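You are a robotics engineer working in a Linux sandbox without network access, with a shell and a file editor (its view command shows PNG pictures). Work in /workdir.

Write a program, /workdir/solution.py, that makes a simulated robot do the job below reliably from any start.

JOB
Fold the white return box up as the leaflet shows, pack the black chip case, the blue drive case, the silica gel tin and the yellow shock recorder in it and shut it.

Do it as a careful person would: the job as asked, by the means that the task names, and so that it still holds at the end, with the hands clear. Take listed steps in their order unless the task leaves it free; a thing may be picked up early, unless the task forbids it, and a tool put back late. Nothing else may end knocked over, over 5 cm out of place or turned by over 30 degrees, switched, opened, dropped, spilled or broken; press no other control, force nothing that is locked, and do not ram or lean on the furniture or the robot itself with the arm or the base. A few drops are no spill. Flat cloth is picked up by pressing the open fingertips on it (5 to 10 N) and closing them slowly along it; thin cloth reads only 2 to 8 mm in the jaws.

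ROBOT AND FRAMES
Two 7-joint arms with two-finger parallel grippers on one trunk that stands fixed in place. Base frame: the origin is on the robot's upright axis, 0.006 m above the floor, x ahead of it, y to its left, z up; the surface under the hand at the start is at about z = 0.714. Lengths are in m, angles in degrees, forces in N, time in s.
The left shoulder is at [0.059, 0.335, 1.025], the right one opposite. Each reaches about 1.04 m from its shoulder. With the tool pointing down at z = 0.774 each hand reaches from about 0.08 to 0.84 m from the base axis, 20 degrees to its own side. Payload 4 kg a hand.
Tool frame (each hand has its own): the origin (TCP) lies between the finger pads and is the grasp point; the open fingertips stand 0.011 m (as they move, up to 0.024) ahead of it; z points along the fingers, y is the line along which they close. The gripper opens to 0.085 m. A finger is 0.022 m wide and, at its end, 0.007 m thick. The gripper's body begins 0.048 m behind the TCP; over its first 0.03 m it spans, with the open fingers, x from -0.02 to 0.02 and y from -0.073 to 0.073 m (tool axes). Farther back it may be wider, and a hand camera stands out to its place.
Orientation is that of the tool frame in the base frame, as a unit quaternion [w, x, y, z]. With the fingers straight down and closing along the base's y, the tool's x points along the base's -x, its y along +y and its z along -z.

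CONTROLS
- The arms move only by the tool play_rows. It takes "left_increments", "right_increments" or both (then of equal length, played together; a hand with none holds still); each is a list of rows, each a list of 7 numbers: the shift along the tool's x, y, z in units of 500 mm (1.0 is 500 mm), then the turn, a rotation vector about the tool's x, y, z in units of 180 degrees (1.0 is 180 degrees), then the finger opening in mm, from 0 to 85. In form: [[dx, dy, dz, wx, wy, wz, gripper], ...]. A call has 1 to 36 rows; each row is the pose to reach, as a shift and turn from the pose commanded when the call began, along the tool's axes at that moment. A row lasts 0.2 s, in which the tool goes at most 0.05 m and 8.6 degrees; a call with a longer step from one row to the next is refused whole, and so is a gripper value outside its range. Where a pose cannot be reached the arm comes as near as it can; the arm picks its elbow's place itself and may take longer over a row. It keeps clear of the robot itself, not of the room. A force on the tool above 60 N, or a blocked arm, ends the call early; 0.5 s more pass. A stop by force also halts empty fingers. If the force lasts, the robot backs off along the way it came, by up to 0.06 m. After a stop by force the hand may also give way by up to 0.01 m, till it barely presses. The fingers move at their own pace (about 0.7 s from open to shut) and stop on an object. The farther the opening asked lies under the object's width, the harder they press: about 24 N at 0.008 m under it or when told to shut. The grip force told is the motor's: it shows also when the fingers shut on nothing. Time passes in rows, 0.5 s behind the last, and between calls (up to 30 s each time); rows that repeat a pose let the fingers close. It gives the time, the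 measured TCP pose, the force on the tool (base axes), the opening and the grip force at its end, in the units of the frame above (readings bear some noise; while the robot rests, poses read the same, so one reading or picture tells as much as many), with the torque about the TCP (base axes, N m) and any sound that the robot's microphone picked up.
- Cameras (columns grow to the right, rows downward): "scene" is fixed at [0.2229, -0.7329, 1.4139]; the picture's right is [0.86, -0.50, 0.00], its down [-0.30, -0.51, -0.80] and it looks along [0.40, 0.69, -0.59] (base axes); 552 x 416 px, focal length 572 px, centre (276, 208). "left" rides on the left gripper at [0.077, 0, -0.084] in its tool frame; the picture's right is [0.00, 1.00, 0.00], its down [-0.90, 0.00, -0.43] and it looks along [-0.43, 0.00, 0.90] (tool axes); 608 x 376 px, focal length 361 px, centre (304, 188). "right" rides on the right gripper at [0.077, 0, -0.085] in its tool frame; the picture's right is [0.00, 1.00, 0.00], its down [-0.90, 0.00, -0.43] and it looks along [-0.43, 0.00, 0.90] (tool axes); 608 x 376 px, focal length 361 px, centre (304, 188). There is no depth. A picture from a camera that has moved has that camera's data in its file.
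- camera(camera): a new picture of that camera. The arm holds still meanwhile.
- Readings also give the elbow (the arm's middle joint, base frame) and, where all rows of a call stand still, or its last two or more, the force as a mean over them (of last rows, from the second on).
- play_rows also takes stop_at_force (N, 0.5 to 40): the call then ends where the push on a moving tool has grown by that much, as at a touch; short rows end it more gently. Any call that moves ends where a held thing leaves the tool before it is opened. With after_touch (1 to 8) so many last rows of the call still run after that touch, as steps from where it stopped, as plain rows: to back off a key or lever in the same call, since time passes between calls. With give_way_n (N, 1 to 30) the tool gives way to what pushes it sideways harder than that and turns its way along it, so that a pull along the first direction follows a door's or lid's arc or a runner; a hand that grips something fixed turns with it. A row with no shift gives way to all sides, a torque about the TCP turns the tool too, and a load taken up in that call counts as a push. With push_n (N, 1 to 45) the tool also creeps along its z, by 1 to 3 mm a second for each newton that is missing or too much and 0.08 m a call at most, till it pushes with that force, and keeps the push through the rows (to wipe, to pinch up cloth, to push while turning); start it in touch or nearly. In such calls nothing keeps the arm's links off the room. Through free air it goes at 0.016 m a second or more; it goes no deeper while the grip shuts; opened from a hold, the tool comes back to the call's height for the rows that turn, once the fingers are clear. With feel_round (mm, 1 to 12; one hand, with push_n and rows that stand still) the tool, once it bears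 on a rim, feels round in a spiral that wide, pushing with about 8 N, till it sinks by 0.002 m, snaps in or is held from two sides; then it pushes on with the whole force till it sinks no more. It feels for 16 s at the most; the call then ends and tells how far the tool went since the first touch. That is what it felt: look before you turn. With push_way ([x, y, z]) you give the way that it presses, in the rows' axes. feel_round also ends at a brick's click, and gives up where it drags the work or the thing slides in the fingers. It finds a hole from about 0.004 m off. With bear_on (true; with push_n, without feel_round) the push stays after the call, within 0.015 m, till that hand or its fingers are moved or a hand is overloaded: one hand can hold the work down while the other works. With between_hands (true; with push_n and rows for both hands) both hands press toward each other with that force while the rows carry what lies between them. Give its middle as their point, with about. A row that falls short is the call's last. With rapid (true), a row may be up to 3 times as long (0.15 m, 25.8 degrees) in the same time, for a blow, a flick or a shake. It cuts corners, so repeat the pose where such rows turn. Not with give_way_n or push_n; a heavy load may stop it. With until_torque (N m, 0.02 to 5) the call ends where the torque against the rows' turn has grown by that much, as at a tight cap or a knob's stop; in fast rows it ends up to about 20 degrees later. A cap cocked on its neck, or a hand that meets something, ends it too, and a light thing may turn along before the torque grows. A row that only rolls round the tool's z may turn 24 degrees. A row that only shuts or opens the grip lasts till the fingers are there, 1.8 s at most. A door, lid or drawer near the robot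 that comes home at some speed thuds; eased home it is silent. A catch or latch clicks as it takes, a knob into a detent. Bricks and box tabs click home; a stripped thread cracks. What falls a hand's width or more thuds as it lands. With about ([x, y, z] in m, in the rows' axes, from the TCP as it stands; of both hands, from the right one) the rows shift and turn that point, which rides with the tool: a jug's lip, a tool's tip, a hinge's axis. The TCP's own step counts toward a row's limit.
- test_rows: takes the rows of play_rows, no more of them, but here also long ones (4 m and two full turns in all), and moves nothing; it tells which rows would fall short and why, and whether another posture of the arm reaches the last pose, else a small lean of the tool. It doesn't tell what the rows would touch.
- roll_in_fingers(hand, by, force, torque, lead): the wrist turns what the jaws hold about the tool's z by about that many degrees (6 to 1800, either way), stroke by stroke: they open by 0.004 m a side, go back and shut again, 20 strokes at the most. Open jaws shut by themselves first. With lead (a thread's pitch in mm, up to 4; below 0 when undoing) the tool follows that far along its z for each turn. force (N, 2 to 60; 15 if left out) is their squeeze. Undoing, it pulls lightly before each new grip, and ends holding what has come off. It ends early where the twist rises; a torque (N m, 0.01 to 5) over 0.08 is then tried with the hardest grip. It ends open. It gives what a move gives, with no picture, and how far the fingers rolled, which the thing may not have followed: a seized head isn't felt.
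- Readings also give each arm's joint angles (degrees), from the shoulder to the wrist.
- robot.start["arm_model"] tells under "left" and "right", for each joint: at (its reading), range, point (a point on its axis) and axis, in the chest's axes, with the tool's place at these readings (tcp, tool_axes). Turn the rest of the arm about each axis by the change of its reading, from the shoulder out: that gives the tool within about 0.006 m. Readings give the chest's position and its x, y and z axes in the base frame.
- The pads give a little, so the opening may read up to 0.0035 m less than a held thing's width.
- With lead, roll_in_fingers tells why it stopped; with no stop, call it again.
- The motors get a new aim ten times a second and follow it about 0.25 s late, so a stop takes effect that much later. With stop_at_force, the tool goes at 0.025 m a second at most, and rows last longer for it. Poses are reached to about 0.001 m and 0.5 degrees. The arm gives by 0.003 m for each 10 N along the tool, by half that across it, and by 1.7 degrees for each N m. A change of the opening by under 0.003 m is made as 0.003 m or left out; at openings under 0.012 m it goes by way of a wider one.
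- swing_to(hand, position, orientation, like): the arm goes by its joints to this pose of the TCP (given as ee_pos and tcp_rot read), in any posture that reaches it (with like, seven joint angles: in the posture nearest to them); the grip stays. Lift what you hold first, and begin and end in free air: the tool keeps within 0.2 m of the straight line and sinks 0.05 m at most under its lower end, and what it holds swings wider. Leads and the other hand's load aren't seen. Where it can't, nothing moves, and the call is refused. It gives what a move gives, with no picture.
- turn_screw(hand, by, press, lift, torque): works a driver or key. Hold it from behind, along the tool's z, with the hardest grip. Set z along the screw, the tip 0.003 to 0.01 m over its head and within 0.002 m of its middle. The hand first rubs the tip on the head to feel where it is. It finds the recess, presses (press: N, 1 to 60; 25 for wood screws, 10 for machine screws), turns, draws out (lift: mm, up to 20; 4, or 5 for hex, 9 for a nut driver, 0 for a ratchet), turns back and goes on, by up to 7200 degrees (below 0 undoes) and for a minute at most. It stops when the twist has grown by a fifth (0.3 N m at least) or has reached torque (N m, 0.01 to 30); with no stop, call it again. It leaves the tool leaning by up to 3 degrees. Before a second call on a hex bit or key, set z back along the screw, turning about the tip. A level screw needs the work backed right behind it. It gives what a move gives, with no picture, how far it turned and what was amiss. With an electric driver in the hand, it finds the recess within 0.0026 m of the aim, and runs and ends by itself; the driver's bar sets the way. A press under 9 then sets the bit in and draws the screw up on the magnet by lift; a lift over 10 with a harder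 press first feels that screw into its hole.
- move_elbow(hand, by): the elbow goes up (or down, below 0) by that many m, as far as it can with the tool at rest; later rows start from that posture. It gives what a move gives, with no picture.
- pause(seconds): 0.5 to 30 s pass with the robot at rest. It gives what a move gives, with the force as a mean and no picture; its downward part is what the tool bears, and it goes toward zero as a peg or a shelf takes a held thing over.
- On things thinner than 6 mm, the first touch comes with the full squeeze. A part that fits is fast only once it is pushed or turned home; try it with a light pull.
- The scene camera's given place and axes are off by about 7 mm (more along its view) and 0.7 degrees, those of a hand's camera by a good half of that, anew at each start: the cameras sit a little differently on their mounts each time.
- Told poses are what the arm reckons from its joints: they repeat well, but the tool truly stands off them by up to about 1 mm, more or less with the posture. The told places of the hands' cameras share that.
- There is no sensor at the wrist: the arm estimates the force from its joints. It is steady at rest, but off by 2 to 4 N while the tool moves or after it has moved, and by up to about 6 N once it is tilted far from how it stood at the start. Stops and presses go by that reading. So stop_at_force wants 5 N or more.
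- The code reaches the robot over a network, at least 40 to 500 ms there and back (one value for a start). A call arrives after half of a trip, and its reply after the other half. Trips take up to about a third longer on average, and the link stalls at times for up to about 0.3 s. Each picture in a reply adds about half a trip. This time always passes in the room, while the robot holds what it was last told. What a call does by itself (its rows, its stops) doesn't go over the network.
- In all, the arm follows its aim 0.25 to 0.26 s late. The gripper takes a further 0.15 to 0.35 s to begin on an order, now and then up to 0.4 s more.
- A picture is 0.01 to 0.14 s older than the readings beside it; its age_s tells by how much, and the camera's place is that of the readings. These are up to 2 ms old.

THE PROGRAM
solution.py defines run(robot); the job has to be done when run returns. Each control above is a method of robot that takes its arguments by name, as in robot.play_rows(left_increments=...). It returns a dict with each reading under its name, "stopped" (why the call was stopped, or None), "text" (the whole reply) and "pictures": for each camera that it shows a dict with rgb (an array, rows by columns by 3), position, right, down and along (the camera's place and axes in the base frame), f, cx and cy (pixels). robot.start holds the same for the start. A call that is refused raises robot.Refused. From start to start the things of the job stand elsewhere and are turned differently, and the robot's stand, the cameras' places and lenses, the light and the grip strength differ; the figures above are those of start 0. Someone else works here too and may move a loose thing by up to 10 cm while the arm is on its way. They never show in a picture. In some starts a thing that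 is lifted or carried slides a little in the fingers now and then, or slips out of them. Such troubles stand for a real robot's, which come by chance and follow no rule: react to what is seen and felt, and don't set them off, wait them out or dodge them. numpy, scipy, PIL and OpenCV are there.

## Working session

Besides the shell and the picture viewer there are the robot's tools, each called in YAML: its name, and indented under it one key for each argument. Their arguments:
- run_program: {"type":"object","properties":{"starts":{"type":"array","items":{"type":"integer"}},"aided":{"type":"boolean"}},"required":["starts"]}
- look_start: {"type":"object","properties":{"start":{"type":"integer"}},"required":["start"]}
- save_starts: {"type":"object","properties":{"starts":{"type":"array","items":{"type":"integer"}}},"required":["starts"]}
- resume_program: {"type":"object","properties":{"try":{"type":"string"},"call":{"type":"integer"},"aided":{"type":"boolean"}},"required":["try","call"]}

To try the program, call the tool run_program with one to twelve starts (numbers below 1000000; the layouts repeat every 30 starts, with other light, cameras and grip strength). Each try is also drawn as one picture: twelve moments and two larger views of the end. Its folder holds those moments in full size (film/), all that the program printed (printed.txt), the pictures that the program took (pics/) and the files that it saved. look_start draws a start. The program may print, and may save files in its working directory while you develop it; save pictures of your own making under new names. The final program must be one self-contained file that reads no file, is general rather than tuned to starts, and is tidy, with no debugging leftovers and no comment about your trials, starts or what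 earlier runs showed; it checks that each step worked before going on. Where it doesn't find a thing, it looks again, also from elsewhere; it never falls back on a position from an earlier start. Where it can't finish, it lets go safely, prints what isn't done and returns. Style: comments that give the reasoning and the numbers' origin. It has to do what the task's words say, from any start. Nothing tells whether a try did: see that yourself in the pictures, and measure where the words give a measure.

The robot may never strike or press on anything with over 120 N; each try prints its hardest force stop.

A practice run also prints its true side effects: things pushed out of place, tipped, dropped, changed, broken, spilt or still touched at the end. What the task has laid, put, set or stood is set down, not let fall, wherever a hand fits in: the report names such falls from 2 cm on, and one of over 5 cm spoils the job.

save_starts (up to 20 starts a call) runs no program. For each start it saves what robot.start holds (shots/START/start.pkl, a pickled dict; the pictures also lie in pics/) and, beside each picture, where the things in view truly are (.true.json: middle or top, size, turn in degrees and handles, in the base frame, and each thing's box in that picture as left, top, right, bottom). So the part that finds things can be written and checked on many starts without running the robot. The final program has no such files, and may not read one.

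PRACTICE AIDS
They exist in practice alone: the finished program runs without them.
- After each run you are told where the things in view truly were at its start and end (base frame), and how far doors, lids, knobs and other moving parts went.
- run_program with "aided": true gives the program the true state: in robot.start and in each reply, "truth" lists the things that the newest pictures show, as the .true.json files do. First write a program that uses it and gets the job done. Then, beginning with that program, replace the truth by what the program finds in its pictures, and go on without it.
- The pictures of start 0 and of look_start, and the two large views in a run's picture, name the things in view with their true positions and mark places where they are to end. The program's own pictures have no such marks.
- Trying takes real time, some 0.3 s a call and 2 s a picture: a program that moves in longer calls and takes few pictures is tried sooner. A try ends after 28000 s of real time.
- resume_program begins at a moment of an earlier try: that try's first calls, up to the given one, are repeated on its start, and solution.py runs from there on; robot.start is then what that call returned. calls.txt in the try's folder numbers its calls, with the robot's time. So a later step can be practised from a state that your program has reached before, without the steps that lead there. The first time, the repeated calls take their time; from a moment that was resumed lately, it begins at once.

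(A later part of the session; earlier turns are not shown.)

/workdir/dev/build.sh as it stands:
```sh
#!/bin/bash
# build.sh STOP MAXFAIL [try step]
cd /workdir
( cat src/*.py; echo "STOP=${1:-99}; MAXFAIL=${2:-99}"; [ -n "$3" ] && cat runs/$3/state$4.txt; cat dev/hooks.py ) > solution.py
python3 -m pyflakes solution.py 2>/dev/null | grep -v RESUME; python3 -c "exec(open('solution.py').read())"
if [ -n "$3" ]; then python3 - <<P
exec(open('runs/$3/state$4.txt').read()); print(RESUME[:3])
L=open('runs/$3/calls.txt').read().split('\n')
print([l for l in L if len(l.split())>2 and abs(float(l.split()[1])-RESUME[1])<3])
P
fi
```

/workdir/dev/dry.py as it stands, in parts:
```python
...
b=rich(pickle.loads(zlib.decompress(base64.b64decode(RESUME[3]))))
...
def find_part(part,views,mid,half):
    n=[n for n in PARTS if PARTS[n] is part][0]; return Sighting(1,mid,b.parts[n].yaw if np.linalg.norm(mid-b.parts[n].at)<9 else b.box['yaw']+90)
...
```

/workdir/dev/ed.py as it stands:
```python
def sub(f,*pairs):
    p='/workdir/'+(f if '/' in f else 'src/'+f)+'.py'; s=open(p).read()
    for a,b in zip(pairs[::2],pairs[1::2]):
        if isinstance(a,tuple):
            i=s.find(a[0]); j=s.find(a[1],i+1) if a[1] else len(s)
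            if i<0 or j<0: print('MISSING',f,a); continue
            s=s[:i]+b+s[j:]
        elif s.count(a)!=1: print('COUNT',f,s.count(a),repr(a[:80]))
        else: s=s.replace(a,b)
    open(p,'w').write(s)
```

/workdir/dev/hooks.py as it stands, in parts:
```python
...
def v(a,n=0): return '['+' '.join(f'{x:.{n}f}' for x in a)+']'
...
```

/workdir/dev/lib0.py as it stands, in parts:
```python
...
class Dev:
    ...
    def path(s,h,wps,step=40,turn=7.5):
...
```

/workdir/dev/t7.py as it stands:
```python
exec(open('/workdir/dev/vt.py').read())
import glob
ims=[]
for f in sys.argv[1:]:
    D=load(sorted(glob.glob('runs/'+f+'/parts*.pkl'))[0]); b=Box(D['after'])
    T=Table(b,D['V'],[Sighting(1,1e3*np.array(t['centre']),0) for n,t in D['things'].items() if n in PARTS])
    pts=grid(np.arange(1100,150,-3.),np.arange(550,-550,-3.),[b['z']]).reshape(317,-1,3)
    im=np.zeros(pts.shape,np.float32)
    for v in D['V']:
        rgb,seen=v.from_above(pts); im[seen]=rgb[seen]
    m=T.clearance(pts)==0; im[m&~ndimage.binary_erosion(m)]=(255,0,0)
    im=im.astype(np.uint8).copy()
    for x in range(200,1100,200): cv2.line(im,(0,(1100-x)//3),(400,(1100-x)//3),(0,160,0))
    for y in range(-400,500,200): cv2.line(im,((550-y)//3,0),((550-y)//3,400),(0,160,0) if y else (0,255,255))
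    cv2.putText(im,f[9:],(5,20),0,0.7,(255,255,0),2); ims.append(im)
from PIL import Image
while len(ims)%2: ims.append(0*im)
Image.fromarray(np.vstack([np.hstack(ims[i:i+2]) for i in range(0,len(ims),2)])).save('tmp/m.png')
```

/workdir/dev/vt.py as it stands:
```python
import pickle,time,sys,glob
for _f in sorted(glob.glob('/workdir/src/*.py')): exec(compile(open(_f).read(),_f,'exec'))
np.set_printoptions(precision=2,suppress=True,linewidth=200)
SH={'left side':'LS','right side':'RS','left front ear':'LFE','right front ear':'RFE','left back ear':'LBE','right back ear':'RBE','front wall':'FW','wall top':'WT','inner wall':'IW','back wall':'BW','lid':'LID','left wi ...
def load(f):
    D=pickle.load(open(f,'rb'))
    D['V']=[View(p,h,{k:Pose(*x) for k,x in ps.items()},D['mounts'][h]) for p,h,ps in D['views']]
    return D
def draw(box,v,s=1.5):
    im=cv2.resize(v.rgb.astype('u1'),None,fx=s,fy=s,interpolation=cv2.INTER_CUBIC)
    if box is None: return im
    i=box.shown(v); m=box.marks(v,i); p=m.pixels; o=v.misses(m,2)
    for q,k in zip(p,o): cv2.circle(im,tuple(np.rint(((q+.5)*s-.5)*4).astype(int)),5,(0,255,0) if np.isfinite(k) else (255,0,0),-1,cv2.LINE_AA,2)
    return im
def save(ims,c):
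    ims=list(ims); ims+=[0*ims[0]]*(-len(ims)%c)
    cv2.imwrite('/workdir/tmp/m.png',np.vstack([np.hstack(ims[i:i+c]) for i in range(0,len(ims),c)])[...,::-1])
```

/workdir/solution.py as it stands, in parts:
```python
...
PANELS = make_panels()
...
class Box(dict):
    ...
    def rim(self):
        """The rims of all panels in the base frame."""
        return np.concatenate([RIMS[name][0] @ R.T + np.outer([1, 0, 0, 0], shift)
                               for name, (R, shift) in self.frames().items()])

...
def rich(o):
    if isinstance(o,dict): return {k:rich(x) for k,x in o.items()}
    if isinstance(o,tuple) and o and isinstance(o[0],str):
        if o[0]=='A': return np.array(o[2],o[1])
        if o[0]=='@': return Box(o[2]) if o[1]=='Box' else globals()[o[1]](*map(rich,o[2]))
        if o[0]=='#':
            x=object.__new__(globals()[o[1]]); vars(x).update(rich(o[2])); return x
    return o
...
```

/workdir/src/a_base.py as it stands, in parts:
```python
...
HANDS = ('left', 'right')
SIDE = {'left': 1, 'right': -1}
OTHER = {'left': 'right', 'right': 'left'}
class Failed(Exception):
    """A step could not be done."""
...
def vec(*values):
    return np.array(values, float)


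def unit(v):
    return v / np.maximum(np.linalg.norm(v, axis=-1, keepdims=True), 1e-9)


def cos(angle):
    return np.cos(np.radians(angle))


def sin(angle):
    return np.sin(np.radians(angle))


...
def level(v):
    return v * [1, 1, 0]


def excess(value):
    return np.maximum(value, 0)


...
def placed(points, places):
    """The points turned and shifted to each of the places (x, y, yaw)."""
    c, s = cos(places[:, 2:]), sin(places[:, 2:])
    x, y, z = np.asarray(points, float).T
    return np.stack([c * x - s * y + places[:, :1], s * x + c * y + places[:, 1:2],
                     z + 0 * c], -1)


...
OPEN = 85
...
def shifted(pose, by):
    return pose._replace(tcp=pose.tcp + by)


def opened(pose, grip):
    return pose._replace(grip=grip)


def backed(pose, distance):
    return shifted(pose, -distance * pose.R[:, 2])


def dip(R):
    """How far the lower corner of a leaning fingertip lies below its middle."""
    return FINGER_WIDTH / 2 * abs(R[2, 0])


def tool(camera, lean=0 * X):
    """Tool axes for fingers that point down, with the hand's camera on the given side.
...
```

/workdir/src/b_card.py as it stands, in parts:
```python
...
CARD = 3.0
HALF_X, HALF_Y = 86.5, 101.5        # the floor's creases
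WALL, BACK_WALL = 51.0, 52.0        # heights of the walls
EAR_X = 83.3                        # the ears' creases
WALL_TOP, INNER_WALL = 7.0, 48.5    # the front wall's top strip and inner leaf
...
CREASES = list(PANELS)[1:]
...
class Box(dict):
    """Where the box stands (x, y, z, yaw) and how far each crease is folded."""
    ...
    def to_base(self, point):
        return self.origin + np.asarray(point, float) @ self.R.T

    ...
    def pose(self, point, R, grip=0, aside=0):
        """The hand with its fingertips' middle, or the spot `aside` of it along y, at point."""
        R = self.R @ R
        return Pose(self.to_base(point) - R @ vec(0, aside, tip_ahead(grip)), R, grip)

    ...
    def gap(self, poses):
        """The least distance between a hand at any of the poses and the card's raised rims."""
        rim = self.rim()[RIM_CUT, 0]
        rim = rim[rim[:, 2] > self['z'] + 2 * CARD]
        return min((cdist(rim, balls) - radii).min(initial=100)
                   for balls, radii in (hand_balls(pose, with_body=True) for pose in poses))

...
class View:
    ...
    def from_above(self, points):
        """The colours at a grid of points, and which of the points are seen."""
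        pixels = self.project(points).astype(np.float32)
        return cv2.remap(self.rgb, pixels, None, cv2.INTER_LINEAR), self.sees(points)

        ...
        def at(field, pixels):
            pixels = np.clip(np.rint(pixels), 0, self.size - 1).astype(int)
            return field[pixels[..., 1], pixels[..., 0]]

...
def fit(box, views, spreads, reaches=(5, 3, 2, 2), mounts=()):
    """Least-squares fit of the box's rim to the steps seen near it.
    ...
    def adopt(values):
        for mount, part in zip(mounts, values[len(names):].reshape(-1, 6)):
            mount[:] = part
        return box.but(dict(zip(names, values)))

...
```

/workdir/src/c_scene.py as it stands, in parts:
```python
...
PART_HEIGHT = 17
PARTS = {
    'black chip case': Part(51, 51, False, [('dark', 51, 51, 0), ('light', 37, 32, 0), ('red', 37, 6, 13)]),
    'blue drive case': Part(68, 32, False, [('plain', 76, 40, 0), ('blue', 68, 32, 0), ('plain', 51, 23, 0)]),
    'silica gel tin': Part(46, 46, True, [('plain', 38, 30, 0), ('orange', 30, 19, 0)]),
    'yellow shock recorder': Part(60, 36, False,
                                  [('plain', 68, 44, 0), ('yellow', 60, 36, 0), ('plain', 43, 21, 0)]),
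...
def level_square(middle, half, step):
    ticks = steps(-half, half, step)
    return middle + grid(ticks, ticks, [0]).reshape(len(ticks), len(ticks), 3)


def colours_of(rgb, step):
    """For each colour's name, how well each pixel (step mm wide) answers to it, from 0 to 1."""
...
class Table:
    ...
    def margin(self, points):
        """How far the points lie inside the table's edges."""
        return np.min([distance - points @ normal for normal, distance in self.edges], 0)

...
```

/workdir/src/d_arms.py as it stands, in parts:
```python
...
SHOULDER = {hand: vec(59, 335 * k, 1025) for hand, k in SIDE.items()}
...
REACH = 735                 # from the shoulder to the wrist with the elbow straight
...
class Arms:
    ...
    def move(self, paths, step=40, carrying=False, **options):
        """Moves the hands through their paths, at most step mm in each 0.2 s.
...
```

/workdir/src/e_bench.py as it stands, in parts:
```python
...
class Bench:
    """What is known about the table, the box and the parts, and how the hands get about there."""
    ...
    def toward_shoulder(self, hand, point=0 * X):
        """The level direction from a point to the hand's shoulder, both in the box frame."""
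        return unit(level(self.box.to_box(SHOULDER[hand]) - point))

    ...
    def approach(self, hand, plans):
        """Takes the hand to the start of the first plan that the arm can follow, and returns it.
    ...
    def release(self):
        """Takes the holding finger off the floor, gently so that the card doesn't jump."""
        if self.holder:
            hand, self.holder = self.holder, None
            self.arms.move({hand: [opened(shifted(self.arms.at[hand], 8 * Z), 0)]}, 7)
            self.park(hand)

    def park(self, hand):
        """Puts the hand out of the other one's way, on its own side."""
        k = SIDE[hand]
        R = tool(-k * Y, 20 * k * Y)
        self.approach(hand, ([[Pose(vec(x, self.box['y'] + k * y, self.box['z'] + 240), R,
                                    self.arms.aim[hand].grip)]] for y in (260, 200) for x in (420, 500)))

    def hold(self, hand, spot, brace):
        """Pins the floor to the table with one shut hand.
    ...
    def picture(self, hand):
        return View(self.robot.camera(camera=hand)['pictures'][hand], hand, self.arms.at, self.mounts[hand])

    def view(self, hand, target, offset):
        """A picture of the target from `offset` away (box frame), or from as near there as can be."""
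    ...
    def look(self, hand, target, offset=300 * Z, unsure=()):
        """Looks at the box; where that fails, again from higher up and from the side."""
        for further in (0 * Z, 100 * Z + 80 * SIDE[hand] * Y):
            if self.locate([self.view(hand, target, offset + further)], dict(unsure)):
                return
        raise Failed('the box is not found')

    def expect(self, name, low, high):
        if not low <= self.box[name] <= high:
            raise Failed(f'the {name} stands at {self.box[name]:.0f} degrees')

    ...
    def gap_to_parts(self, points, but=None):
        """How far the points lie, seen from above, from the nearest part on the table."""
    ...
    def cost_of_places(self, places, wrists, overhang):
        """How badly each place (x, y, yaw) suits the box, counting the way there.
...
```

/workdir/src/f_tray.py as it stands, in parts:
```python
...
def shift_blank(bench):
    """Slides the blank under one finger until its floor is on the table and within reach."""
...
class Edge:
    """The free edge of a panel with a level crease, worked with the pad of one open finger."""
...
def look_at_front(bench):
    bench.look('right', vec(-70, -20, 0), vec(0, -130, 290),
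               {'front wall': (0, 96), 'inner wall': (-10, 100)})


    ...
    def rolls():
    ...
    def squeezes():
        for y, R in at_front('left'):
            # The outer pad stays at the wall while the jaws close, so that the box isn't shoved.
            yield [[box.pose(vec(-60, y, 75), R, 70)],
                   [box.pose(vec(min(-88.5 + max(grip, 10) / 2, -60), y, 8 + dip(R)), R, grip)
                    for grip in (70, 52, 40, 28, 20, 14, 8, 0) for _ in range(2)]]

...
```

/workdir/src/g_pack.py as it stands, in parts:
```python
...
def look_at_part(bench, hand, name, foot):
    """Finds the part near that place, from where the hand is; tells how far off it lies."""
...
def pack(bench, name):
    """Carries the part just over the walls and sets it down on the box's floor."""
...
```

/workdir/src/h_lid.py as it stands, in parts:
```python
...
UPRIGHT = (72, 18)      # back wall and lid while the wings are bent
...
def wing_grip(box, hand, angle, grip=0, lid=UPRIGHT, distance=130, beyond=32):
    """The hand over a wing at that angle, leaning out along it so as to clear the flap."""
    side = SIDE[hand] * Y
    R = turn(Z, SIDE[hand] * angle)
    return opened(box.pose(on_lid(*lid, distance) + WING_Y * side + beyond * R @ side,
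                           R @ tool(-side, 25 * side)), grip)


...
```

```bash
cd /workdir && cat > tmp/p.py <<'P'
import sys; sys.path.insert(0,'dev')
from ed import sub
sub('d_arms',('    """How far these places of the wrist','def lean_and_roll'),'''    """How far these places of the wrist lie outside easy reach, or too near the trunk."""
    distance = np.linalg.norm(wrists - SHOULDER[hand], axis=-1)
    return excess(distance - (REACH - 40)) / 2 + excess(270 - distance) + excess(220 - wrists[..., 0])


''')
sub('e_bench','''                    self.arms.move({hand: route})
''','''                    self.arms.move({hand: route})
                    self.arms.adopt(hand)
''','250 < stretch','235 < stretch',
"for name in CREASES if abs(box[name]) > 5}","for name in CREASES\n                    if abs(box[name]) > 5 and name not in self.locked}",
"self.parts, self.packed = {}, {}","self.parts, self.packed, self.locked = {}, {}, {}")
sub('c_scene','''    def clearance(self''','''    def brink(self, points):
        """From 0 to 1, how likely a fingertip set down just outside these points slips off the table."""
        return np.interp(self.margin(points), [-14, -6, 16, 24], [0, 1, 1, 0])

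    def clearance(self''')
sub('f_tray',
('    shift = shifts[bench.cost_of','        bench.hold'),'''    places = bench.box.place + shifts
    costs = bench.cost_of_places(places, wrists, -12)
    for name, edge in EDGES.items():
        if bench.box[name] < 20:
            spots = edge.at(0) + np.outer([-40, 0, 40], np.cross(edge.outward, Z))
            costs += 30 * bench.table.brink(placed(spots, places)).min(1)
    shift = shifts[costs.argmin()]
    if costs[len(costs) // 2] - costs.min() > 6:
''',
"(0, 215, 330), (-130, 150, 350)]","(0, 215, 330), (-125, 150, 350)]",
"            return excess(16 - bench.gap_to_parts(bench.box.to_base(finger)).min())",
"            return (excess(16 - bench.gap_to_parts(bench.box.to_base(finger)).min())\n                    + 10 * bench.table.brink(bench.box.to_base(self.at(0) + shift * along)))",
"where no part is in the finger's way","where the finger has room on the table",
'def come_down(','''EDGES = {'left side': Edge(HALF_Y * Y, Y, WALL), 'right side': Edge(-HALF_Y * Y, -Y, WALL),
         'front wall': Edge(-(HALF_X + WALL + WALL_TOP / 2) * X, -X, INNER_WALL + WALL_TOP / 2)}


def come_down(''',
'''    edge = Edge(HALF_Y * outward, outward, WALL)
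''','''    edge = EDGES[name]
    shift_blank(bench)
''',
'''    arms = bench.arms
    edge = Edge(-(HALF_X + WALL + WALL_TOP / 2) * X, -X, INNER_WALL + WALL_TOP / 2)
''','''    arms, edge = bench.arms, EDGES['front wall']
    shift_blank(bench)
''',
('    def spot(R, a, gap=0):','                yield [[bench.box.pose(point, R) for'),'''    def outer(a):
        return vec(j * sin(a), k * cos(a), 0)

    def spot(R, a, gap=0):
        # A finger that leans over the ear meets its top edge, 35 mm higher, first.
        thickness = 11 * abs(outer(a) @ R[:, :2]).sum() + excess(35 * outer(a) @ R[:, 2] / -R[2, 2])
        return (vec(j * EAR_X, k * HALF_Y, 14) + np.interp(a, [30, 120], [50, 42]) * outer(a + 90)
                + (CARD / 2 + gap + thickness) * outer(a))

    def plans():
        # Up to 45 degrees, a push on the top edge would wedge the ear's foot against the card below.
        way = bench.toward_shoulder(hand, vec(j * 130, k * 100, 0))
        for a in (0, 45):
            way = unit(way + excess(-way @ outer(a)) * outer(a))
        for lean in (0, 10, 20, 30):
            for camera in (X, -X):
                R = tool(camera, lean * way + 3 * outer(20))
''',
'''    if bench.holder != OTHER[hand]:
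        bench.hold(OTHER[hand], -32 * SIDE''','''    shift_blank(bench)
    if bench.holder != OTHER[hand]:
        bench.hold(OTHER[hand], -32 * SIDE''',
('    The right finger rolls it down','    def rolls'),'''    The right finger rolls it down inside and the left jaws draw it toward the
    wall.  The slots are barely wider than the tabs, so the right finger bears on
    the wall's top while the jaws close the last 4 mm: the tabs drop in as they pass.
    """
''',
'(70, 52, 40, 28, 20, 14, 8, 0)','(70, 52, 40, 28, 20, 11)',
('    arms, box = bench.arms, bench.box\n    roll, on_top',''),'''    if not bench.holder:
        look_at_front(bench)
        bench.hold('left', vec(40, 10, 0), -X)
    arms, box = bench.arms, bench.box
    roll, (above, on_top) = bench.approach('right', rolls())
    arms.move({'right': roll}, 12)
    box.update({'front wall': 90, 'wall top': 63, 'inner wall': 63})
    bench.release()
    (astride,), squeeze = bench.approach('left', squeezes())
    arms.move({'left': squeeze[:1]}, 12)
    arms.move({'left': squeeze}, 4)
    arms.move({'right': [above, on_top]}, 20)
    for depth in (12, 16, 20, 24):
        if arms.clicks < 2:
            arms.move({'right': [shifted(on_top, -depth * Z)]}, 3)
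            for grip in (7, 0, 11):
                arms.grip('left', grip)
            arms.move({'right': [shifted(on_top, 3 * Z)]}, 6)
    arms.move({'left': squeeze[::-2]}, 8)
    arms.move({'right': [shifted(on_top, -18 * Z)] * 6}, 3)
    arms.move({'left': [astride], 'right': [above]}, 12)
    if arms.clicks < 2:
        raise Failed('the tabs have not clicked')
    bench.locked = dict.fromkeys(('front wall', 'wall top', 'inner wall', 'left front ear', 'right front ear'), 90)
    box.update(bench.locked)


''')
sub('h_lid',
'distance=130, beyond','distance=127, beyond',
"70 - 50 * t, rest + t * (UPRIGHT - rest), 108 + 22 * t),\n                 -10 * t * box.R @ X)","70 - 56 * t, rest + t * (UPRIGHT - rest), 108),\n                 -7 * t * box.R @ X)",
"stand + [wing_grip(box, 'left', 0)]})","stand + [shifted(wing_grip(box, 'left', 0, 14), -7 * box.R @ X)]})\n    arms.move({'left': [wing_grip(box, 'left', 0)]}, 3)",
"vec(-20, -20, 30), vec(-90, -140, 270)","vec(-20, -20, 30), vec(-80, -70, 300)")
sub('z_run',"    ('bringing it within reach', shift_blank),\n","    ('bringing it within reach', lambda bench: None),\n",
'def attempt(','''def let_go(bench):
    """Takes all push off the hands, opens them if they grip, and draws them back."""
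    arms, bench.holder = bench.arms, None
    arms.move({hand: [opened(arms.at[hand], arms.aim[hand].grip)] for hand in HANDS}, 5)
    for hand in HANDS:
        if arms.at[hand].grip > arms.aim[hand].grip + 1.5:
            arms.grip(hand, min(arms.at[hand].grip + 20, OPEN))
        if bench.box and bench.box.gap([arms.at[hand]]) < 40:
            arms.move({hand: [backed(arms.aim[hand], 50)]}, 15)
    if bench.box:
        for hand in HANDS:
            bench.park(hand)


def attempt(''',
('        if not attempt(bench, *step):',"            print('Not done"),'''        for _ in range(ATTEMPTS):
            if attempt(bench, *step):
                break
            attempt(bench, let_go)
        else:
''','STEPS = [','ATTEMPTS = 4\nSTEPS = [')
P
python3 tmp/p.py
python3 - <<'P'
import sys; sys.path.insert(0,'/workdir/dev')
from ed import sub
sub('dev/hooks',"b.robot=b.arms.robot=robot\n","b.robot=b.arms.robot=robot\n        for n,x in vars(Bench(robot)).items(): vars(b).setdefault(n,x)\n")
P
dev/build.sh 99 2 053_start3 7; python3 dev/dry.py 053_start0 3 | grep -v "^  "
```

```text
(7, 293.8, 131)
['130 293.8 s play_rows', '131 294.0 s camera', '132 294.9 s test_rows']
folding the left side cpu 0.5 sim 66 [476 124 19]
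folding the left ears cpu 0.3 sim 38 [476 124 19]
folding the right ears cpu 0.4 sim 52 [476 124 19]
raising the front wall cpu 0.6 sim 47 [476 124 19]
locking the front wall cpu 0.0 sim 39 [476 124 19]
packing the black chip case cpu 6.9 sim 31 [476 124 19]
packing the blue drive case cpu 4.3 sim 22 [476 124 19]
packing the silica gel tin cpu 2.3 sim 24 [476 124 19]
packing the yellow shock recorder cpu 0.3 sim 20 [476 124 19]
raising the back wall and the lid cpu 0.7 sim 44 [476 124 19]
folding the wings and the flap cpu 0.7 sim 118 [476 124 19]
shutting the lid cpu 0.1 sim 61 [476 124 19]
```

resume_program:
  try: "053_start3"
  call: 130
  aided: true

```text
start 3: the program ran to its end; ended at 557 s after 141 calls; force stops 0; side effects: none; picture: runs/054_start3/film.png
truly, at the start (base frame, m): white return box middle [0.45, 0.243, 0.726], turned -100.0 degrees; black chip case middle [0.288, -0.021, 0.733], turned 115.0 degrees; white return box inside top [0.452, 0.243, 0.727], turned -100.0 degrees; blue drive case middle [0.377, 0.02, 0.733], turned 119.0 degrees; silica gel tin middle [0.462, 0.034, 0.733], turned -180.0 degrees; yellow shock recorder middle [0.628, 0.002, 0.733], turned -127.0 degrees; white return box left side middle [0.471, 0.369, 0.726], turned to 0.0 degrees (shut 90.0, open 0.0); white return box left back ear middle [0.581, 0.35, 0.726], turned to 0.0 degrees (shut 90.0, open 0.0); white return box back wall middle [0.561, 0.224, 0.726], turned to -0.0 degrees (shut 90.0, open 0.0); white return box left front ear middle [0.36, 0.387, 0.726], turned to -0.0 degrees (shut 90.0, open 0.0); white return box left lid wing middle [0.689, 0.321, 0.726], turned to 0.0 degrees (shut 90.0, open 0.0); white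 return box front wall middle [0.339, 0.262, 0.726], turned to -0.0 degrees (shut 90.0, open 0.0); folded blue t-shirt middle [0.462, -0.238, 0.753], turned -85.0 degrees; white return box lid middle [0.666, 0.207, 0.726], turned to 0.0 degrees (shut 90.0, open 0.0); white return box wall top middle [0.311, 0.267, 0.726], turned to -0.0 degrees (shut 90.0, open 0.0); folded blue t-shirt middle [0.479, -0.232, 0.733], turned -88.0 degrees
truly, at the end (base frame, m): white return box middle [0.454, 0.236, 0.726], turned -100.0 degrees; black chip case middle [0.481, 0.188, 0.736], turned 80.0 degrees; white return box inside top [0.456, 0.236, 0.727], turned -100.0 degrees; blue drive case middle [0.43, 0.278, 0.736], turned 80.0 degrees; silica gel tin middle [0.418, 0.201, 0.736], turned 109.0 degrees; yellow shock recorder middle [0.628, 0.002, 0.733], turned -127.0 degrees; white return box wall top middle [0.372, 0.25, 0.777], turned to 80.9 degrees (shut 90.0, open 0.0); white return box inner wall middle [0.375, 0.25, 0.753], turned to 98.2 degrees (shut 90.0, open 0.0); white return box right side middle [0.437, 0.137, 0.751], turned to 91.5 degrees (shut 90.0, open 0.0); white return box front wall middle [0.368, 0.251, 0.751], turned to 89.5 degrees (shut 90.0, open 0.0); white return box right back ear middle [0.52, 0.151, 0.75], turned to 97.8 degrees (shut 90.0, open 0.0); white return box left side middle [0.471, 0.335, 0.751], turned to 91.5 degrees (shut 90.0, open 0.0); white return box left back ear middle [0.546, 0.293, 0.75], turned to 94.2 degrees (shut 90.0, open 0.0); white return box back wall middle [0.565, 0.217, 0.726], turned to 0.0 degrees (shut 90.0, open 0.0); white return box lid middle [0.67, 0.198, 0.726], turned to -0.0 degrees (shut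 90.0, open 0.0); white return box right lid wing middle [0.653, 0.083, 0.726], turned to 0.1 degrees (shut 90.0, open 0.0)
truly, parts that move: white return box left side turns from 90 (shut) to 0 (open) degrees: 0 at the start, 0 to 159.1 on the way, 91.5 at the end; white return box left back ear turns from 90 (shut) to 0 (open) degrees: 0 at the start, -72.7 to 162.1 on the way, 94.2 at the end; white return box back wall turns from 90 (shut) to 0 (open) degrees: -0 at the start, -0.1 to 0.7 on the way, 0 at the end; white return box left front ear turns from 90 (shut) to 0 (open) degrees: -0 at the start, -72.7 to 157.5 on the way, 89.6 at the end; white return box left lid wing turns from 90 (shut) to 0 (open) degrees: 0 at the start, 0 to 0 on the way, 0 at the end; white return box front wall turns from 90 (shut) to 0 (open) degrees: -0 at the start, -0 to 90.5 on the way, 89.5 at the end; white return box lid turns from 90 (shut) to 0 (open) degrees: 0 at the start, 0 to 0 on the way, -0 at the end; white return box wall top turns from 90 (shut) to 0 (open) degrees: -0 at the start, -1.4 to 80.9 on the way, 80.9 at the end
Trouble: the silica gel tin is not where it should be
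Trouble: the silica gel tin is not where it should be
```

```bash
cd /workdir; sed -n '7,/== 8/p;/== 10/,$p' runs/054_start3/log.txt | cut -c1-175 | grep -v "g85"; ls runs/054_start3/pics | tail -n 12 | tr '\n' ' '
```

```text
  320s l[-60 55 11] F[-1 -1 0] g71 L[-0 12]c90 WT=74 IW=64 
  324s l[-83 55 10] F[2 0 1] g14 L[-0 12]c90 x=454 FW=90 WT=70 IW=105 
  326s r[-82 -55 59] F[-1 0 0] g0.0 L[-0 -12]c-90 IW=107 
  327s r[-80 -54 57] F[-2 -5 18] g0.0 L[-0 -12]c-90 
  329s l[-83 55 9] F[-0 2 -3] g9.2 L[0 12]c90 x=456 IW=110 
  330s l[-83 55 9] F[2 1 -5] g9.2 L[0 12]c90 
  332s l[-82 55 10] F[3 1 -1] g11.5 L[-0 12]c90 IW=108 
  335s r[-81 -56 62] F[-1 1 1] g0.0 L[-0 -12]c-90 x=454 WT=68 IW=106 
  337s r[-82 -55 57] F[-3 -7 22] g0.0 L[-1 -12]c-90 WT=70 IW=108 
  338s l[-83 55 9] F[0 1 -1] g9.5 L[0 12]c90 WT=75 IW=106 
  344s l[-83 55 9] F[0 1 -1] g9.5 L[0 12]c90 WT=78 IW=102 
  346s l[-83 56 10] F[0 0 -1] g10.9 L[0 12]c90 WT=80 IW=99  heard: click, click
  347s r[-82 -56 62] F[-0 1 -0] g0.0 L[-0 -12]c-90 
  349s l[-60 55 10] F[-1 1 -0] g70 L[-0 12]c90 x=460 
  353s r[-80 -55 55] F[-2 -6 24] g0.0 L[-1 -12]c-90 
  354s l[-60 55 75] F[1 1 1] g70 L[-0 12]c90 r[-82 -55 104] F[-1 0 -0] g0.0 L[-0 -12]c-90 
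== 8 packing the black chip case t=354.4
== 10 packing the silica gel tin t=441.9
  450s pic9 right 
  LOOK True sup 0.95 err [-3.9 -2.9 -0.4 -0.1] IW 90/98! WT 90/81! 0.2s
  PARTS black 0.73[35 -43]e5 blue  0.86[-30 36]e4 silic 0.88[43 -196]e4
  460s r[42 -196 73] F[0 0 1] g66 L[0 -0]c8 
  460s pic10 right 
  462s r[46 -192 6] F[-1 0 0] g66 L[-0 0]c8 
  464s r[46 -192 2] F[-1 0 0] g45 L[-0 0]c8 
  467s r[-28 -39 67] F[-1 0 -0] g45 L[-0 -0]c0 
  469s r[-27 -39 5] F[-1 0 2] g45 L[-0 0]c0 
  470s r[-27 -39 7] F[-1 0 1] g54 L[-0 0]c0 
  472s r[-28 -39 96] F[0 0 -0] g54 L[-0 0]c0 
  472s pic11 right 
FAILED pack silica gel tin the silica gel tin is not where it should be
  479s r[15 -255 221] F[-0 0 0] g54 L[3 -20]c100 
== 10 packing the silica gel tin t=479.3
  483s pic12 right 
  LOOK True sup 0.96 err [-3.7 -2.6 -0.4 -0.1] IW 90/98! WT 90/81! 0.2s
  PARTS black 0.79[35 -42]e4 blue  0.85[-30 36]e4
  491s pic13 left 
  LOOK True sup 0.94 err [-2.6 -2.0 -0.4 -0.1] IW 90/98! WT 90/81! 0.2s
  PARTS black 0.89[35 -43]e3 blue  0.78[-30 36]e3 silic 0.88[-29 -42]e2 yello 0.79[211 -199]e4
  503s r[-29 -42 75] F[-0 -0 1] g66 L[-0 0]c31 
  503s pic14 right 
  505s r[-30 -39 9] F[-0 0 -0] g66 L[-0 -0]c31 
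  507s r[-30 -39 5] F[0 0 -0] g46 L[-0 -0]c31 
  509s r[-28 -39 71] F[0 1 1] g46 L[-0 -0]c-0 
  511s r[-27 -39 5] F[0 1 1] g46 L[-0 -0]c0 
  512s r[-27 -40 7] F[0 1 1] g54 L[-0 -0]c0 
  514s r[-28 -39 98] F[-0 0 0] g54 L[-0 -0]c0 
  514s pic15 right 
FAILED pack silica gel tin the silica gel tin is not where it should be
  521s r[13 -255 221] F[-2 1 1] g54 L[3 -20]c100 
== 10 packing the silica gel tin t=521.3
  525s pic16 right 
  LOOK True sup 0.96 err [-3.8 -2.7 -0.4 -0.1] IW 90/98! WT 90/81! 0.2s
  PARTS black 0.89[36 -41]e3 blue  0.85[-30 36]e4
  533s pic17 left 
  LOOK True sup 0.92 err [-2.4 -2.0 -0.4 -0.1] IW 90/98! WT 90/81! 0.2s
  PARTS black 0.82[35 -43]e3 blue  0.79[-30 36]e2 silic 0.89[-28 -41]e2 yello 0.78[211 -199]e4
  545s r[-27 -40 75] F[1 1 -0] g66 L[-0 0]c32 
  545s pic18 right 
  547s r[-30 -38 10] F[-1 1 1] g66 L[-0 -0]c32 
  549s r[-30 -38 6] F[-0 0 1] g46 L[-0 -0]c32 
  552s r[-28 -39 72] F[0 0 1] g46 L[-0 -0]c0 
  554s r[-28 -39 6] F[-0 1 2] g46 L[-0 -0]c0 
  555s r[-28 -39 8] F[-0 1 1] g55 L[-0 -0]c0 
  557s r[-28 -39 98] F[-0 1 0] g55 L[-0 -0]c0 
  557s pic19 right 
FAILED pack silica gel tin the silica gel tin is not where it should be
STOP 556.9
278_right.json 278_right.png 285_right.json 285_right.png 296_right.json 296_right.png 301_left.json 301_left.png 306_right.json 306_right.png 314_right.json 314_right.png 
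```

```bash
cd /workdir && cat dev/mont.py; python3 -c "
from PIL import Image
import numpy as np
a=[np.array(Image.open(f'runs/054_start3/pics/{n}.png').convert('RGB')) for n in ('296_right','314_right')]
Image.fromarray(np.hstack(a)).save('tmp/m.png')"
```

```text
import sys
from PIL import Image
# usage: mont.py cols scale files...
c=int(sys.argv[1]); s=float(sys.argv[2]); fs=sys.argv[3:]
ims=[Image.open(f).convert('RGB') for f in fs]
w=int(max(i.width for i in ims)*s); h=int(max(i.height for i in ims)*s)
im=Image.new('RGB',(w*c,h*((len(ims)+c-1)//c)))
for k,i in enumerate(ims): im.paste(i.resize((int(i.width*s),int(i.height*s)),Image.LANCZOS),(w*(k%c),h*(k//c)))
im.save('/workdir/tmp/m.png')
```

View /workdir/tmp/m.png

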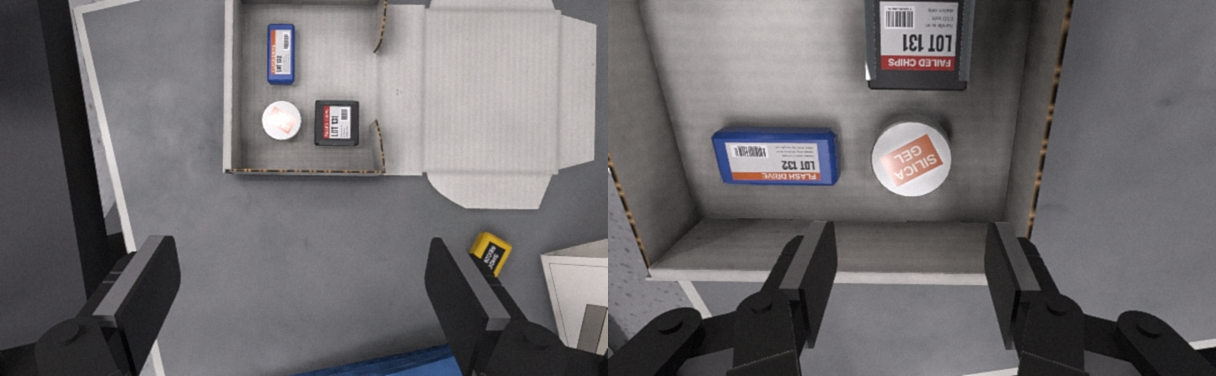

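```bash
cd /workdir && for s in 053_start3 054_start3 053_start15 053_start8 053_start24; do echo $s $(grep -o "err \[[^]]*\]" runs/$s/log.txt | awk '{printf "%s,%s ",$2,$3}' | tr -d '['); done; python3 - <<'P'
exec(open('/workdir/dev/vt.py').read())
for s in ('053_start3','053_start15','053_start8','053_start24','053_start12','053_start0'):
    D=load(sorted(glob.glob(f'runs/{s}/parts*.pkl'))[0]); print(s,D['mounts'],[round(D['after'][k]-D['true'][k],1) for k in('x','y','z','yaw')])
from PIL import Image
a=np.array(Image.open('runs/054_start3/pics/314_right.png').convert('RGB')); print(a[165:180:4,290:310:5].reshape(-1,3).tolist())
P
```

```text
053_start3 -1.6,-2.7 -2.2,-2.9 -1.5,-2.0 -1.3,-1.3 -2.3,-2.1 -1.3,-2.6 -2.0,-2.4 -1.4,-3.4 -1.4,-3.4
054_start3 -2.6,-3.4 -2.6,-1.9 -4.9,-3.3 -4.0,-3.1 -3.9,-2.9 -3.7,-2.6 -2.6,-2.0 -3.8,-2.7 -2.4,-2.0
053_start15 -2.7,0.8 -2.5,1.9 -3.0,-0.2 -2.7,0.2
053_start8 -2.2,1.5 -1.9,1.3 -2.0,-0.1 -3.0,-0.9 -3.3,-0.8 -2.9,1.7 -2.0,1.9 -0.9,1.3 -0.2,1.4 -0.1,0.8 0.7,1.4 0.7,1.7 0.6,1.5 -0.5,2.7 -1.2,0.0 0.6,0.9 1.1,1.2
053_start24 -0.3,-0.0 -1.0,-0.2 -1.1,-0.2 -1.7,0.0 -1.3,-0.0 -0.3,0.4 -1.2,-0.1 -0.4,-0.2 -1.3,0.1 -0.8,0.0 -0.8,-0.0 -0.5,0.0 -0.9,-0.5 -1.4,-1.2 0.1,-0.0
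053_start3 {'left': array([-2.24, -0.59,  5.17, -0.08,  0.82,  0.07]), 'right': array([-3.67,  5.47, -0.91, -0.49, -0.02, -0.57])} [np.float64(-2.2), np.float64(-1.7), np.float64(-1.4), np.float64(0.1)]
053_start15 {'left': array([-0.99,  1.54, -2.12,  0.23,  0.08,  0.17]), 'right': array([1.02, 0.46, 4.24, 0.2 , 0.17, 0.04])} [np.float64(-2.5), np.float64(0.7), np.float64(0.9), np.float64(-0.4)]
053_start8 {'left': array([-0.9 , -1.84,  5.27, -0.  ,  0.56, -0.18]), 'right': array([-1.91, -0.63,  0.13, -0.34,  0.06, -0.16])} [np.float64(-1.3), np.float64(1.1), np.float64(3.0), np.float64(-0.3)]
053_start24 {'left': array([-2.93,  0.65, -6.14, -0.04,  0.35,  0.18]), 'right': array([ 1.28,  4.31, -4.36, -0.2 ,  0.  , -0.3 ])} [np.float64(-0.6), np.float64(-0.6), np.float64(0.9), np.float64(-0.3)]
053_start12 {'left': array([ 0.74, -0.49,  9.93,  0.02,  0.33,  0.02]), 'right': array([ 4.99,  0.5 ,  4.24, -0.2 , -0.1 , -0.44])} [np.float64(-1.8), np.float64(0.5), np.float64(-0.2), np.float64(0.2)]
053_start0 {'left': array([-4.03, -1.38, -5.87,  0.19,  0.13, -0.32]), 'right': array([-3.18,  0.2 ,  4.32, -0.13,  0.02, -0.1 ])} [np.float64(-1.2), np.float64(0.7), np.float64(1.7), np.float64(0.3)]
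[[226, 180, 173], [217, 168, 159], [205, 163, 152], [236, 208, 201], [228, 182, 176], [224, 191, 181], [203, 160, 149], [204, 176, 167], [236, 211, 206], [220, 181, 169], [217, 178, 172], [206, 165, 153], [250, 223, 216], [234, 199, 192], [211, 158, 147], [197, 151, 141]]
```

```bash
cd /workdir && cat > tmp/p.py <<'P'
import sys; sys.path.insert(0,'dev')
from ed import sub
sub('b_card','''        self.brown = ndimage.white_tophat(np.maximum(warmth, -0.06), 13)
''','''        self.brown = ndimage.white_tophat(np.maximum(warmth, -0.06), 13)
        cast = self.rgb[self.rgb.min(2) > 0.7 * self.rgb.max(2)].mean(0)
        self.rgb = self.rgb * cast.mean() / cast
''')
sub('c_scene','''    vivid = np.clip((saturation - 0.24) / 0.2, 0, 1)
''','''    # Glare pales a colour but leaves the difference between its channels.
    vivid = np.clip(np.maximum((saturation - 0.24) / 0.2, (saturation * value - 25) / 20), 0, 1)
''',"'orange': (20, 10)","'orange': (19, 11)")
sub('e_bench','def view(self, hand, target, offset):','def view(self, hand, target, offset, rolls=(0, 30, -30, 60, 90, 135)):',
'for roll in (0, 30, -30, 60, 90, 135):','for roll in rolls:')
sub('f_tray',('    near = [bench.view','    bench.box = fit(box, high + near'),
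'''    near = [bench.view(hand, vec(50, 0, 0), box.R.T @ vec(0, 110 * k, 290), rolls)
            for hand, k in SIDE.items() for rolls in ((150, 120, 90, 60), (-30, 0, 30))]
''',
'for depth in (12, 16, 20, 24):','for depth in (18, 23, 27, 30):',
"[shifted(on_top, -18 * Z)] * 6","[shifted(on_top, -27 * Z)] * 10",
"vec(-82, y, z + dip(R))","vec(-81, y, z + dip(R))",
"    box.update(bench.locked)\n","    box.update(bench.locked)\n    bench.park('right')\n    bench.look('left', vec(0, 0, 0), vec(0, 40, 300))\n    bench.expect('front wall', 85, 95)\n")
sub('g_pack',('def look_at_part','def pack('),'''def look_at_part(bench, hand, name, foot):
    """Finds the part near that place and tells how far off it lies.

    It looks from where the hand is, and then from beside there, since a label may glare.
    """
    here = bench.arms.aim[hand]
    for aside in (0, 50, -50):
        if aside:
            bench.arms.move({hand: [shifted(here, 20 * Z), shifted(here, 20 * Z + aside * here.R[:, 1])]})
        sighting = find_part(PARTS[name], [bench.picture(hand)], foot + PART_HEIGHT * Z, 90)
        if aside:
            bench.arms.move({hand: [shifted(here, 20 * Z), here]})
        if sighting:
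            bench.parts[name] = sighting
            return level(sighting.at - foot)
    raise Failed(f'the {name} is not where it should be')


''')
P
python3 tmp/p.py; cat > dev/t8.py <<'P'
exec(open('/workdir/dev/vt.py').read())
for f in sorted(glob.glob(sys.argv[1])):
    D=load(f); b=Box(D['after']); o=f[5:-4]
    for n,p in PARTS.items():
        s=find_part(p,D['V'],b.origin+17*Z,480); t=D['things'].get(n)
        o+=f" | {n[:4]} "+(f"{s.score:.2f} e{np.linalg.norm(s.at[:2]-1e3*np.array(t['centre'][:2])):.0f}" if s and t else '-')
    print(o)
P
python3 dev/t8.py 'runs/05[34]*/parts0[01][24].pkl'
```

```text
053_start0/parts004 | blac 0.94 e2 | blue 0.84 e1 | sili 0.96 e2 | yell 0.82 e1
053_start12/parts004 | blac 0.91 e2 | blue 0.85 e2 | sili 0.91 e1 | yell 0.77 e3
053_start12/parts014 | blac - | blue 0.87 e3 | sili 0.71 e8 | yell 0.76 e4
053_start15/parts004 | blac 0.95 e3 | blue 0.79 e5 | sili 0.91 e4 | yell 0.78 e4
053_start24/parts004 | blac 0.94 e1 | blue 0.79 e2 | sili 0.91 e1 | yell 0.77 e2
053_start24/parts014 | blac 0.94 e1 | blue 0.84 e2 | sili - | yell 0.78 e2
053_start3/parts004 | blac 0.93 e3 | blue 0.82 e4 | sili 0.95 e3 | yell 0.79 e5
053_start8/parts004 | blac 0.93 e1 | blue - | sili 0.95 e2 | yell 0.78 e3
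053_start8/parts014 | blac 0.81 e3 | blue - | sili 0.95 e2 | yell 0.82 e2
054_start3/parts002 | blac - | blue 0.73 e2 | sili 0.94 e2 | yell 0.79 e4
054_start3/parts012 | blac 0.94 e4 | blue 0.83 e4 | sili - | yell -
```

```bash
cd /workdir && grep -h PARTS runs/053_start8/log.txt runs/053_start24/log.txt | cut -c1-150; cat > tmp/q.py <<'P'
exec(open('/workdir/dev/vt.py').read())
rows=[]
for f,n,k in (('053_start8/parts004','blue drive case',1),('053_start24/parts014','silica gel tin',0),('053_start12/parts014','silica gel tin',0),('053_start12/parts014','yellow shock recorder',0)):
    D=load(f'runs/{f}.pkl'); v=D['V'][k]; c=1e3*np.array(D['things'][n]['centre'])+8*Z
    rgb,seen=v.from_above(level_square(c,50,0.8)); C=colours_of(rgb,0.8); col={'b':'blue','s':'orange','y':'yellow'}[n[0]]
    rows.append(np.vstack([np.clip(rgb,0,255),np.dstack([C[col],C['plain'],seen])*255]))
cv2.imwrite('tmp/m.png',np.hstack(rows).astype('u1')[...,::-1])
P
python3 tmp/q.py
```

```text
  PARTS black 0.76[-295 6]e1 silic 0.85[-55 -197]e3 yello 0.79[39 -209]e3
  PARTS black 0.71[-309 14]e4 silic 0.86[-71 -197]e2 yello 0.82[24 -211]e2
  PARTS black 0.73[37 41]e3 blue  0.84[-233 -159]e2 silic 0.87[-72 -198]e2 yello 0.82[23 -212]e1
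  PARTS blue  0.82[-27 -42]e2 silic 0.87[-72 -198]e2 yello 0.82[23 -212]e2
  PARTS black 0.89[37 41]e3 blue  0.80[-27 -42]e2 silic 0.72[-30 43]e5 yello 0.82[23 -212]e2
  PARTS black 0.89[-205 -168]e1 blue  0.83[-92 -191]e2 silic 0.89[-23 -206]e1 yello 0.75[102 -213]e2
  PARTS black 0.88[-112 -240]e1 blue  0.87[4 -260]e2 yello 0.76[197 -280]e2
  PARTS black 0.83[39 42]e2 blue  0.87[4 -260]e2 yello 0.76[197 -280]e2
  PARTS black 0.84[39 42]e3 blue  0.75[-28 -36]e1 yello 0.76[197 -280]e1
  PARTS black 0.86[38 41]e2 blue  0.82[-29 -36]e1
  PARTS black 0.87[40 41]e2 blue  0.83[-28 -36]e1
  PARTS black 0.77[38 42]e2 silic 0.93[72 -276]e1 yello 0.81[198 -281]e1
```

View /workdir/tmp/m.png

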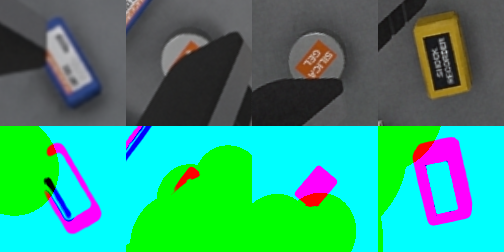

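```bash
cd /workdir && sed -n '/== 1/,/== 3/p' runs/053_start0/log.txt | cut -c1-150 | grep -n "x=\|y=\|LOOK\|==" ; grep -c "left the tool" runs/053*/log.txt | tr '\n' ' '; grep -A2 "left the tool" runs/053*/log.txt | cut -c1-170
```

```text
1:== 1 bringing it within reach t=19.7
7:  36s l[13 63 7] F[4 -9 22] g0.0 L[-1 25]c-91 x=447 y=162 
8:  37s l[41 0 15] F[-0 -0 -2] g0.0 L[-1 25]c-91 x=445 y=164 
10:== 2 folding the right side t=40.6
18:  LOOK True sup 0.98 err [-1.7 1.2 -0.4 -0.6] RBE 4/0 RS 0/0 RFE 2/0 0.9s
28:  LOOK True sup 0.97 err [-1.4 1.2 -0.4 -0.5] RBE -39/-41 RS 95/94 RFE -42/-41 0.9s
29:== 3 folding the left side t=86.2
runs/053_start0/log.txt:0 runs/053_start12/log.txt:1 runs/053_start15/log.txt:0 runs/053_start24/log.txt:2 runs/053_start3/log.txt:1 runs/053_start8/log.txt:0 runs/053_start12/log.txt:  268s l[41 9 8] F[1 1 3] g0.0 L[-1 25]c-90 r[-172 -1 9] F[-0 1 -1] g30 L[-8 0]c90 x=493 y=75  stopped in row 4 (right hand): the held thing left
runs/053_start12/log.txt-  269s l[41 8 7] F[5 4 41] g0.0 L[-1 25]c-91 
runs/053_start12/log.txt-  272s r[-139 -0 34] F[0 1 -2] g30 L[-10 -0]c90 
--
runs/053_start24/log.txt:  115s l[2 127 14] F[2 1 -2] g30 L[-0 8]c180 r[-0 -35 9] F[-2 1 4] g0.0 L[-1 -23]c90 x=446 y=12 tilt=2 LS=8  stopped in row 5 (left hand): the he
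runs/053_start24/log.txt-  117s r[-0 -35 7] F[-5 -9 39] g0.0 L[-1 -23]c90 tilt=0 LS=15 
runs/053_start24/log.txt-  119s l[1 117 30] F[5 21 8] g34 L[-0 8]c180 LS=34 
--
runs/053_start24/log.txt:  273s l[42 9 8] F[2 4 4] g0.0 L[-1 25]c-90 r[-171 3 9] F[-1 1 1] g30 L[-8 -0]c-90 x=446 y=21 IW=1 WT=1  stopped in row 4 (right hand): the held 
runs/053_start24/log.txt-  274s l[42 9 7] F[11 3 40] g0.0 L[-1 26]c-90 
runs/053_start24/log.txt-  277s r[-140 -0 33] F[0 2 0] g30 L[-10 -0]c-90 
--
runs/053_start3/log.txt:  324s l[-79 57 12] F[1 1 0] g20 L[-0 12]c90 r[-59 -54 31] F[-0 0 1] g0.0 L[0 -12]c-90 x=455 FW=89 IW=95  stopped in row 14 (left hand): the held 
runs/053_start3/log.txt-  325s r[-58 -56 31] F[-0 1 -0] g0.0 L[0 -12]c-90 
runs/053_start3/log.txt-  332s l[-83 55 10] F[1 -0 1] g9.2 L[0 12]c90 y=233 WT=70 IW=110 
```

```bash
cd /workdir && python3 dev/t7.py 053_start0 053_start8; cat > tmp/q.py <<'P'
import os,sys
exec(open('solution.py').read()); exec(open('runs/053_start0/state1.txt').read())
b=rich(pickle.loads(zlib.decompress(base64.b64decode(RESUME[3]))))
p=b.box.rim()[::9,0]; print(b.table.edges,b.table.clearance(p).min(),p[b.table.clearance(p).argmin()],b.gap_to_parts(p).min(),b.table.margin(b.box.to_base(PANELS['floor'].outline)))
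P
python3 tmp/q.py
```

```text
[(array([0., 1., 0.]), np.float64(320.57580403184267)), (array([-1.,  0.,  0.]), np.float64(-220.35650094656654))] 105.0 [422.8 -66.4 718.8] 4.0009017560510465 [222.5 266.8  76.6 137.2]
```

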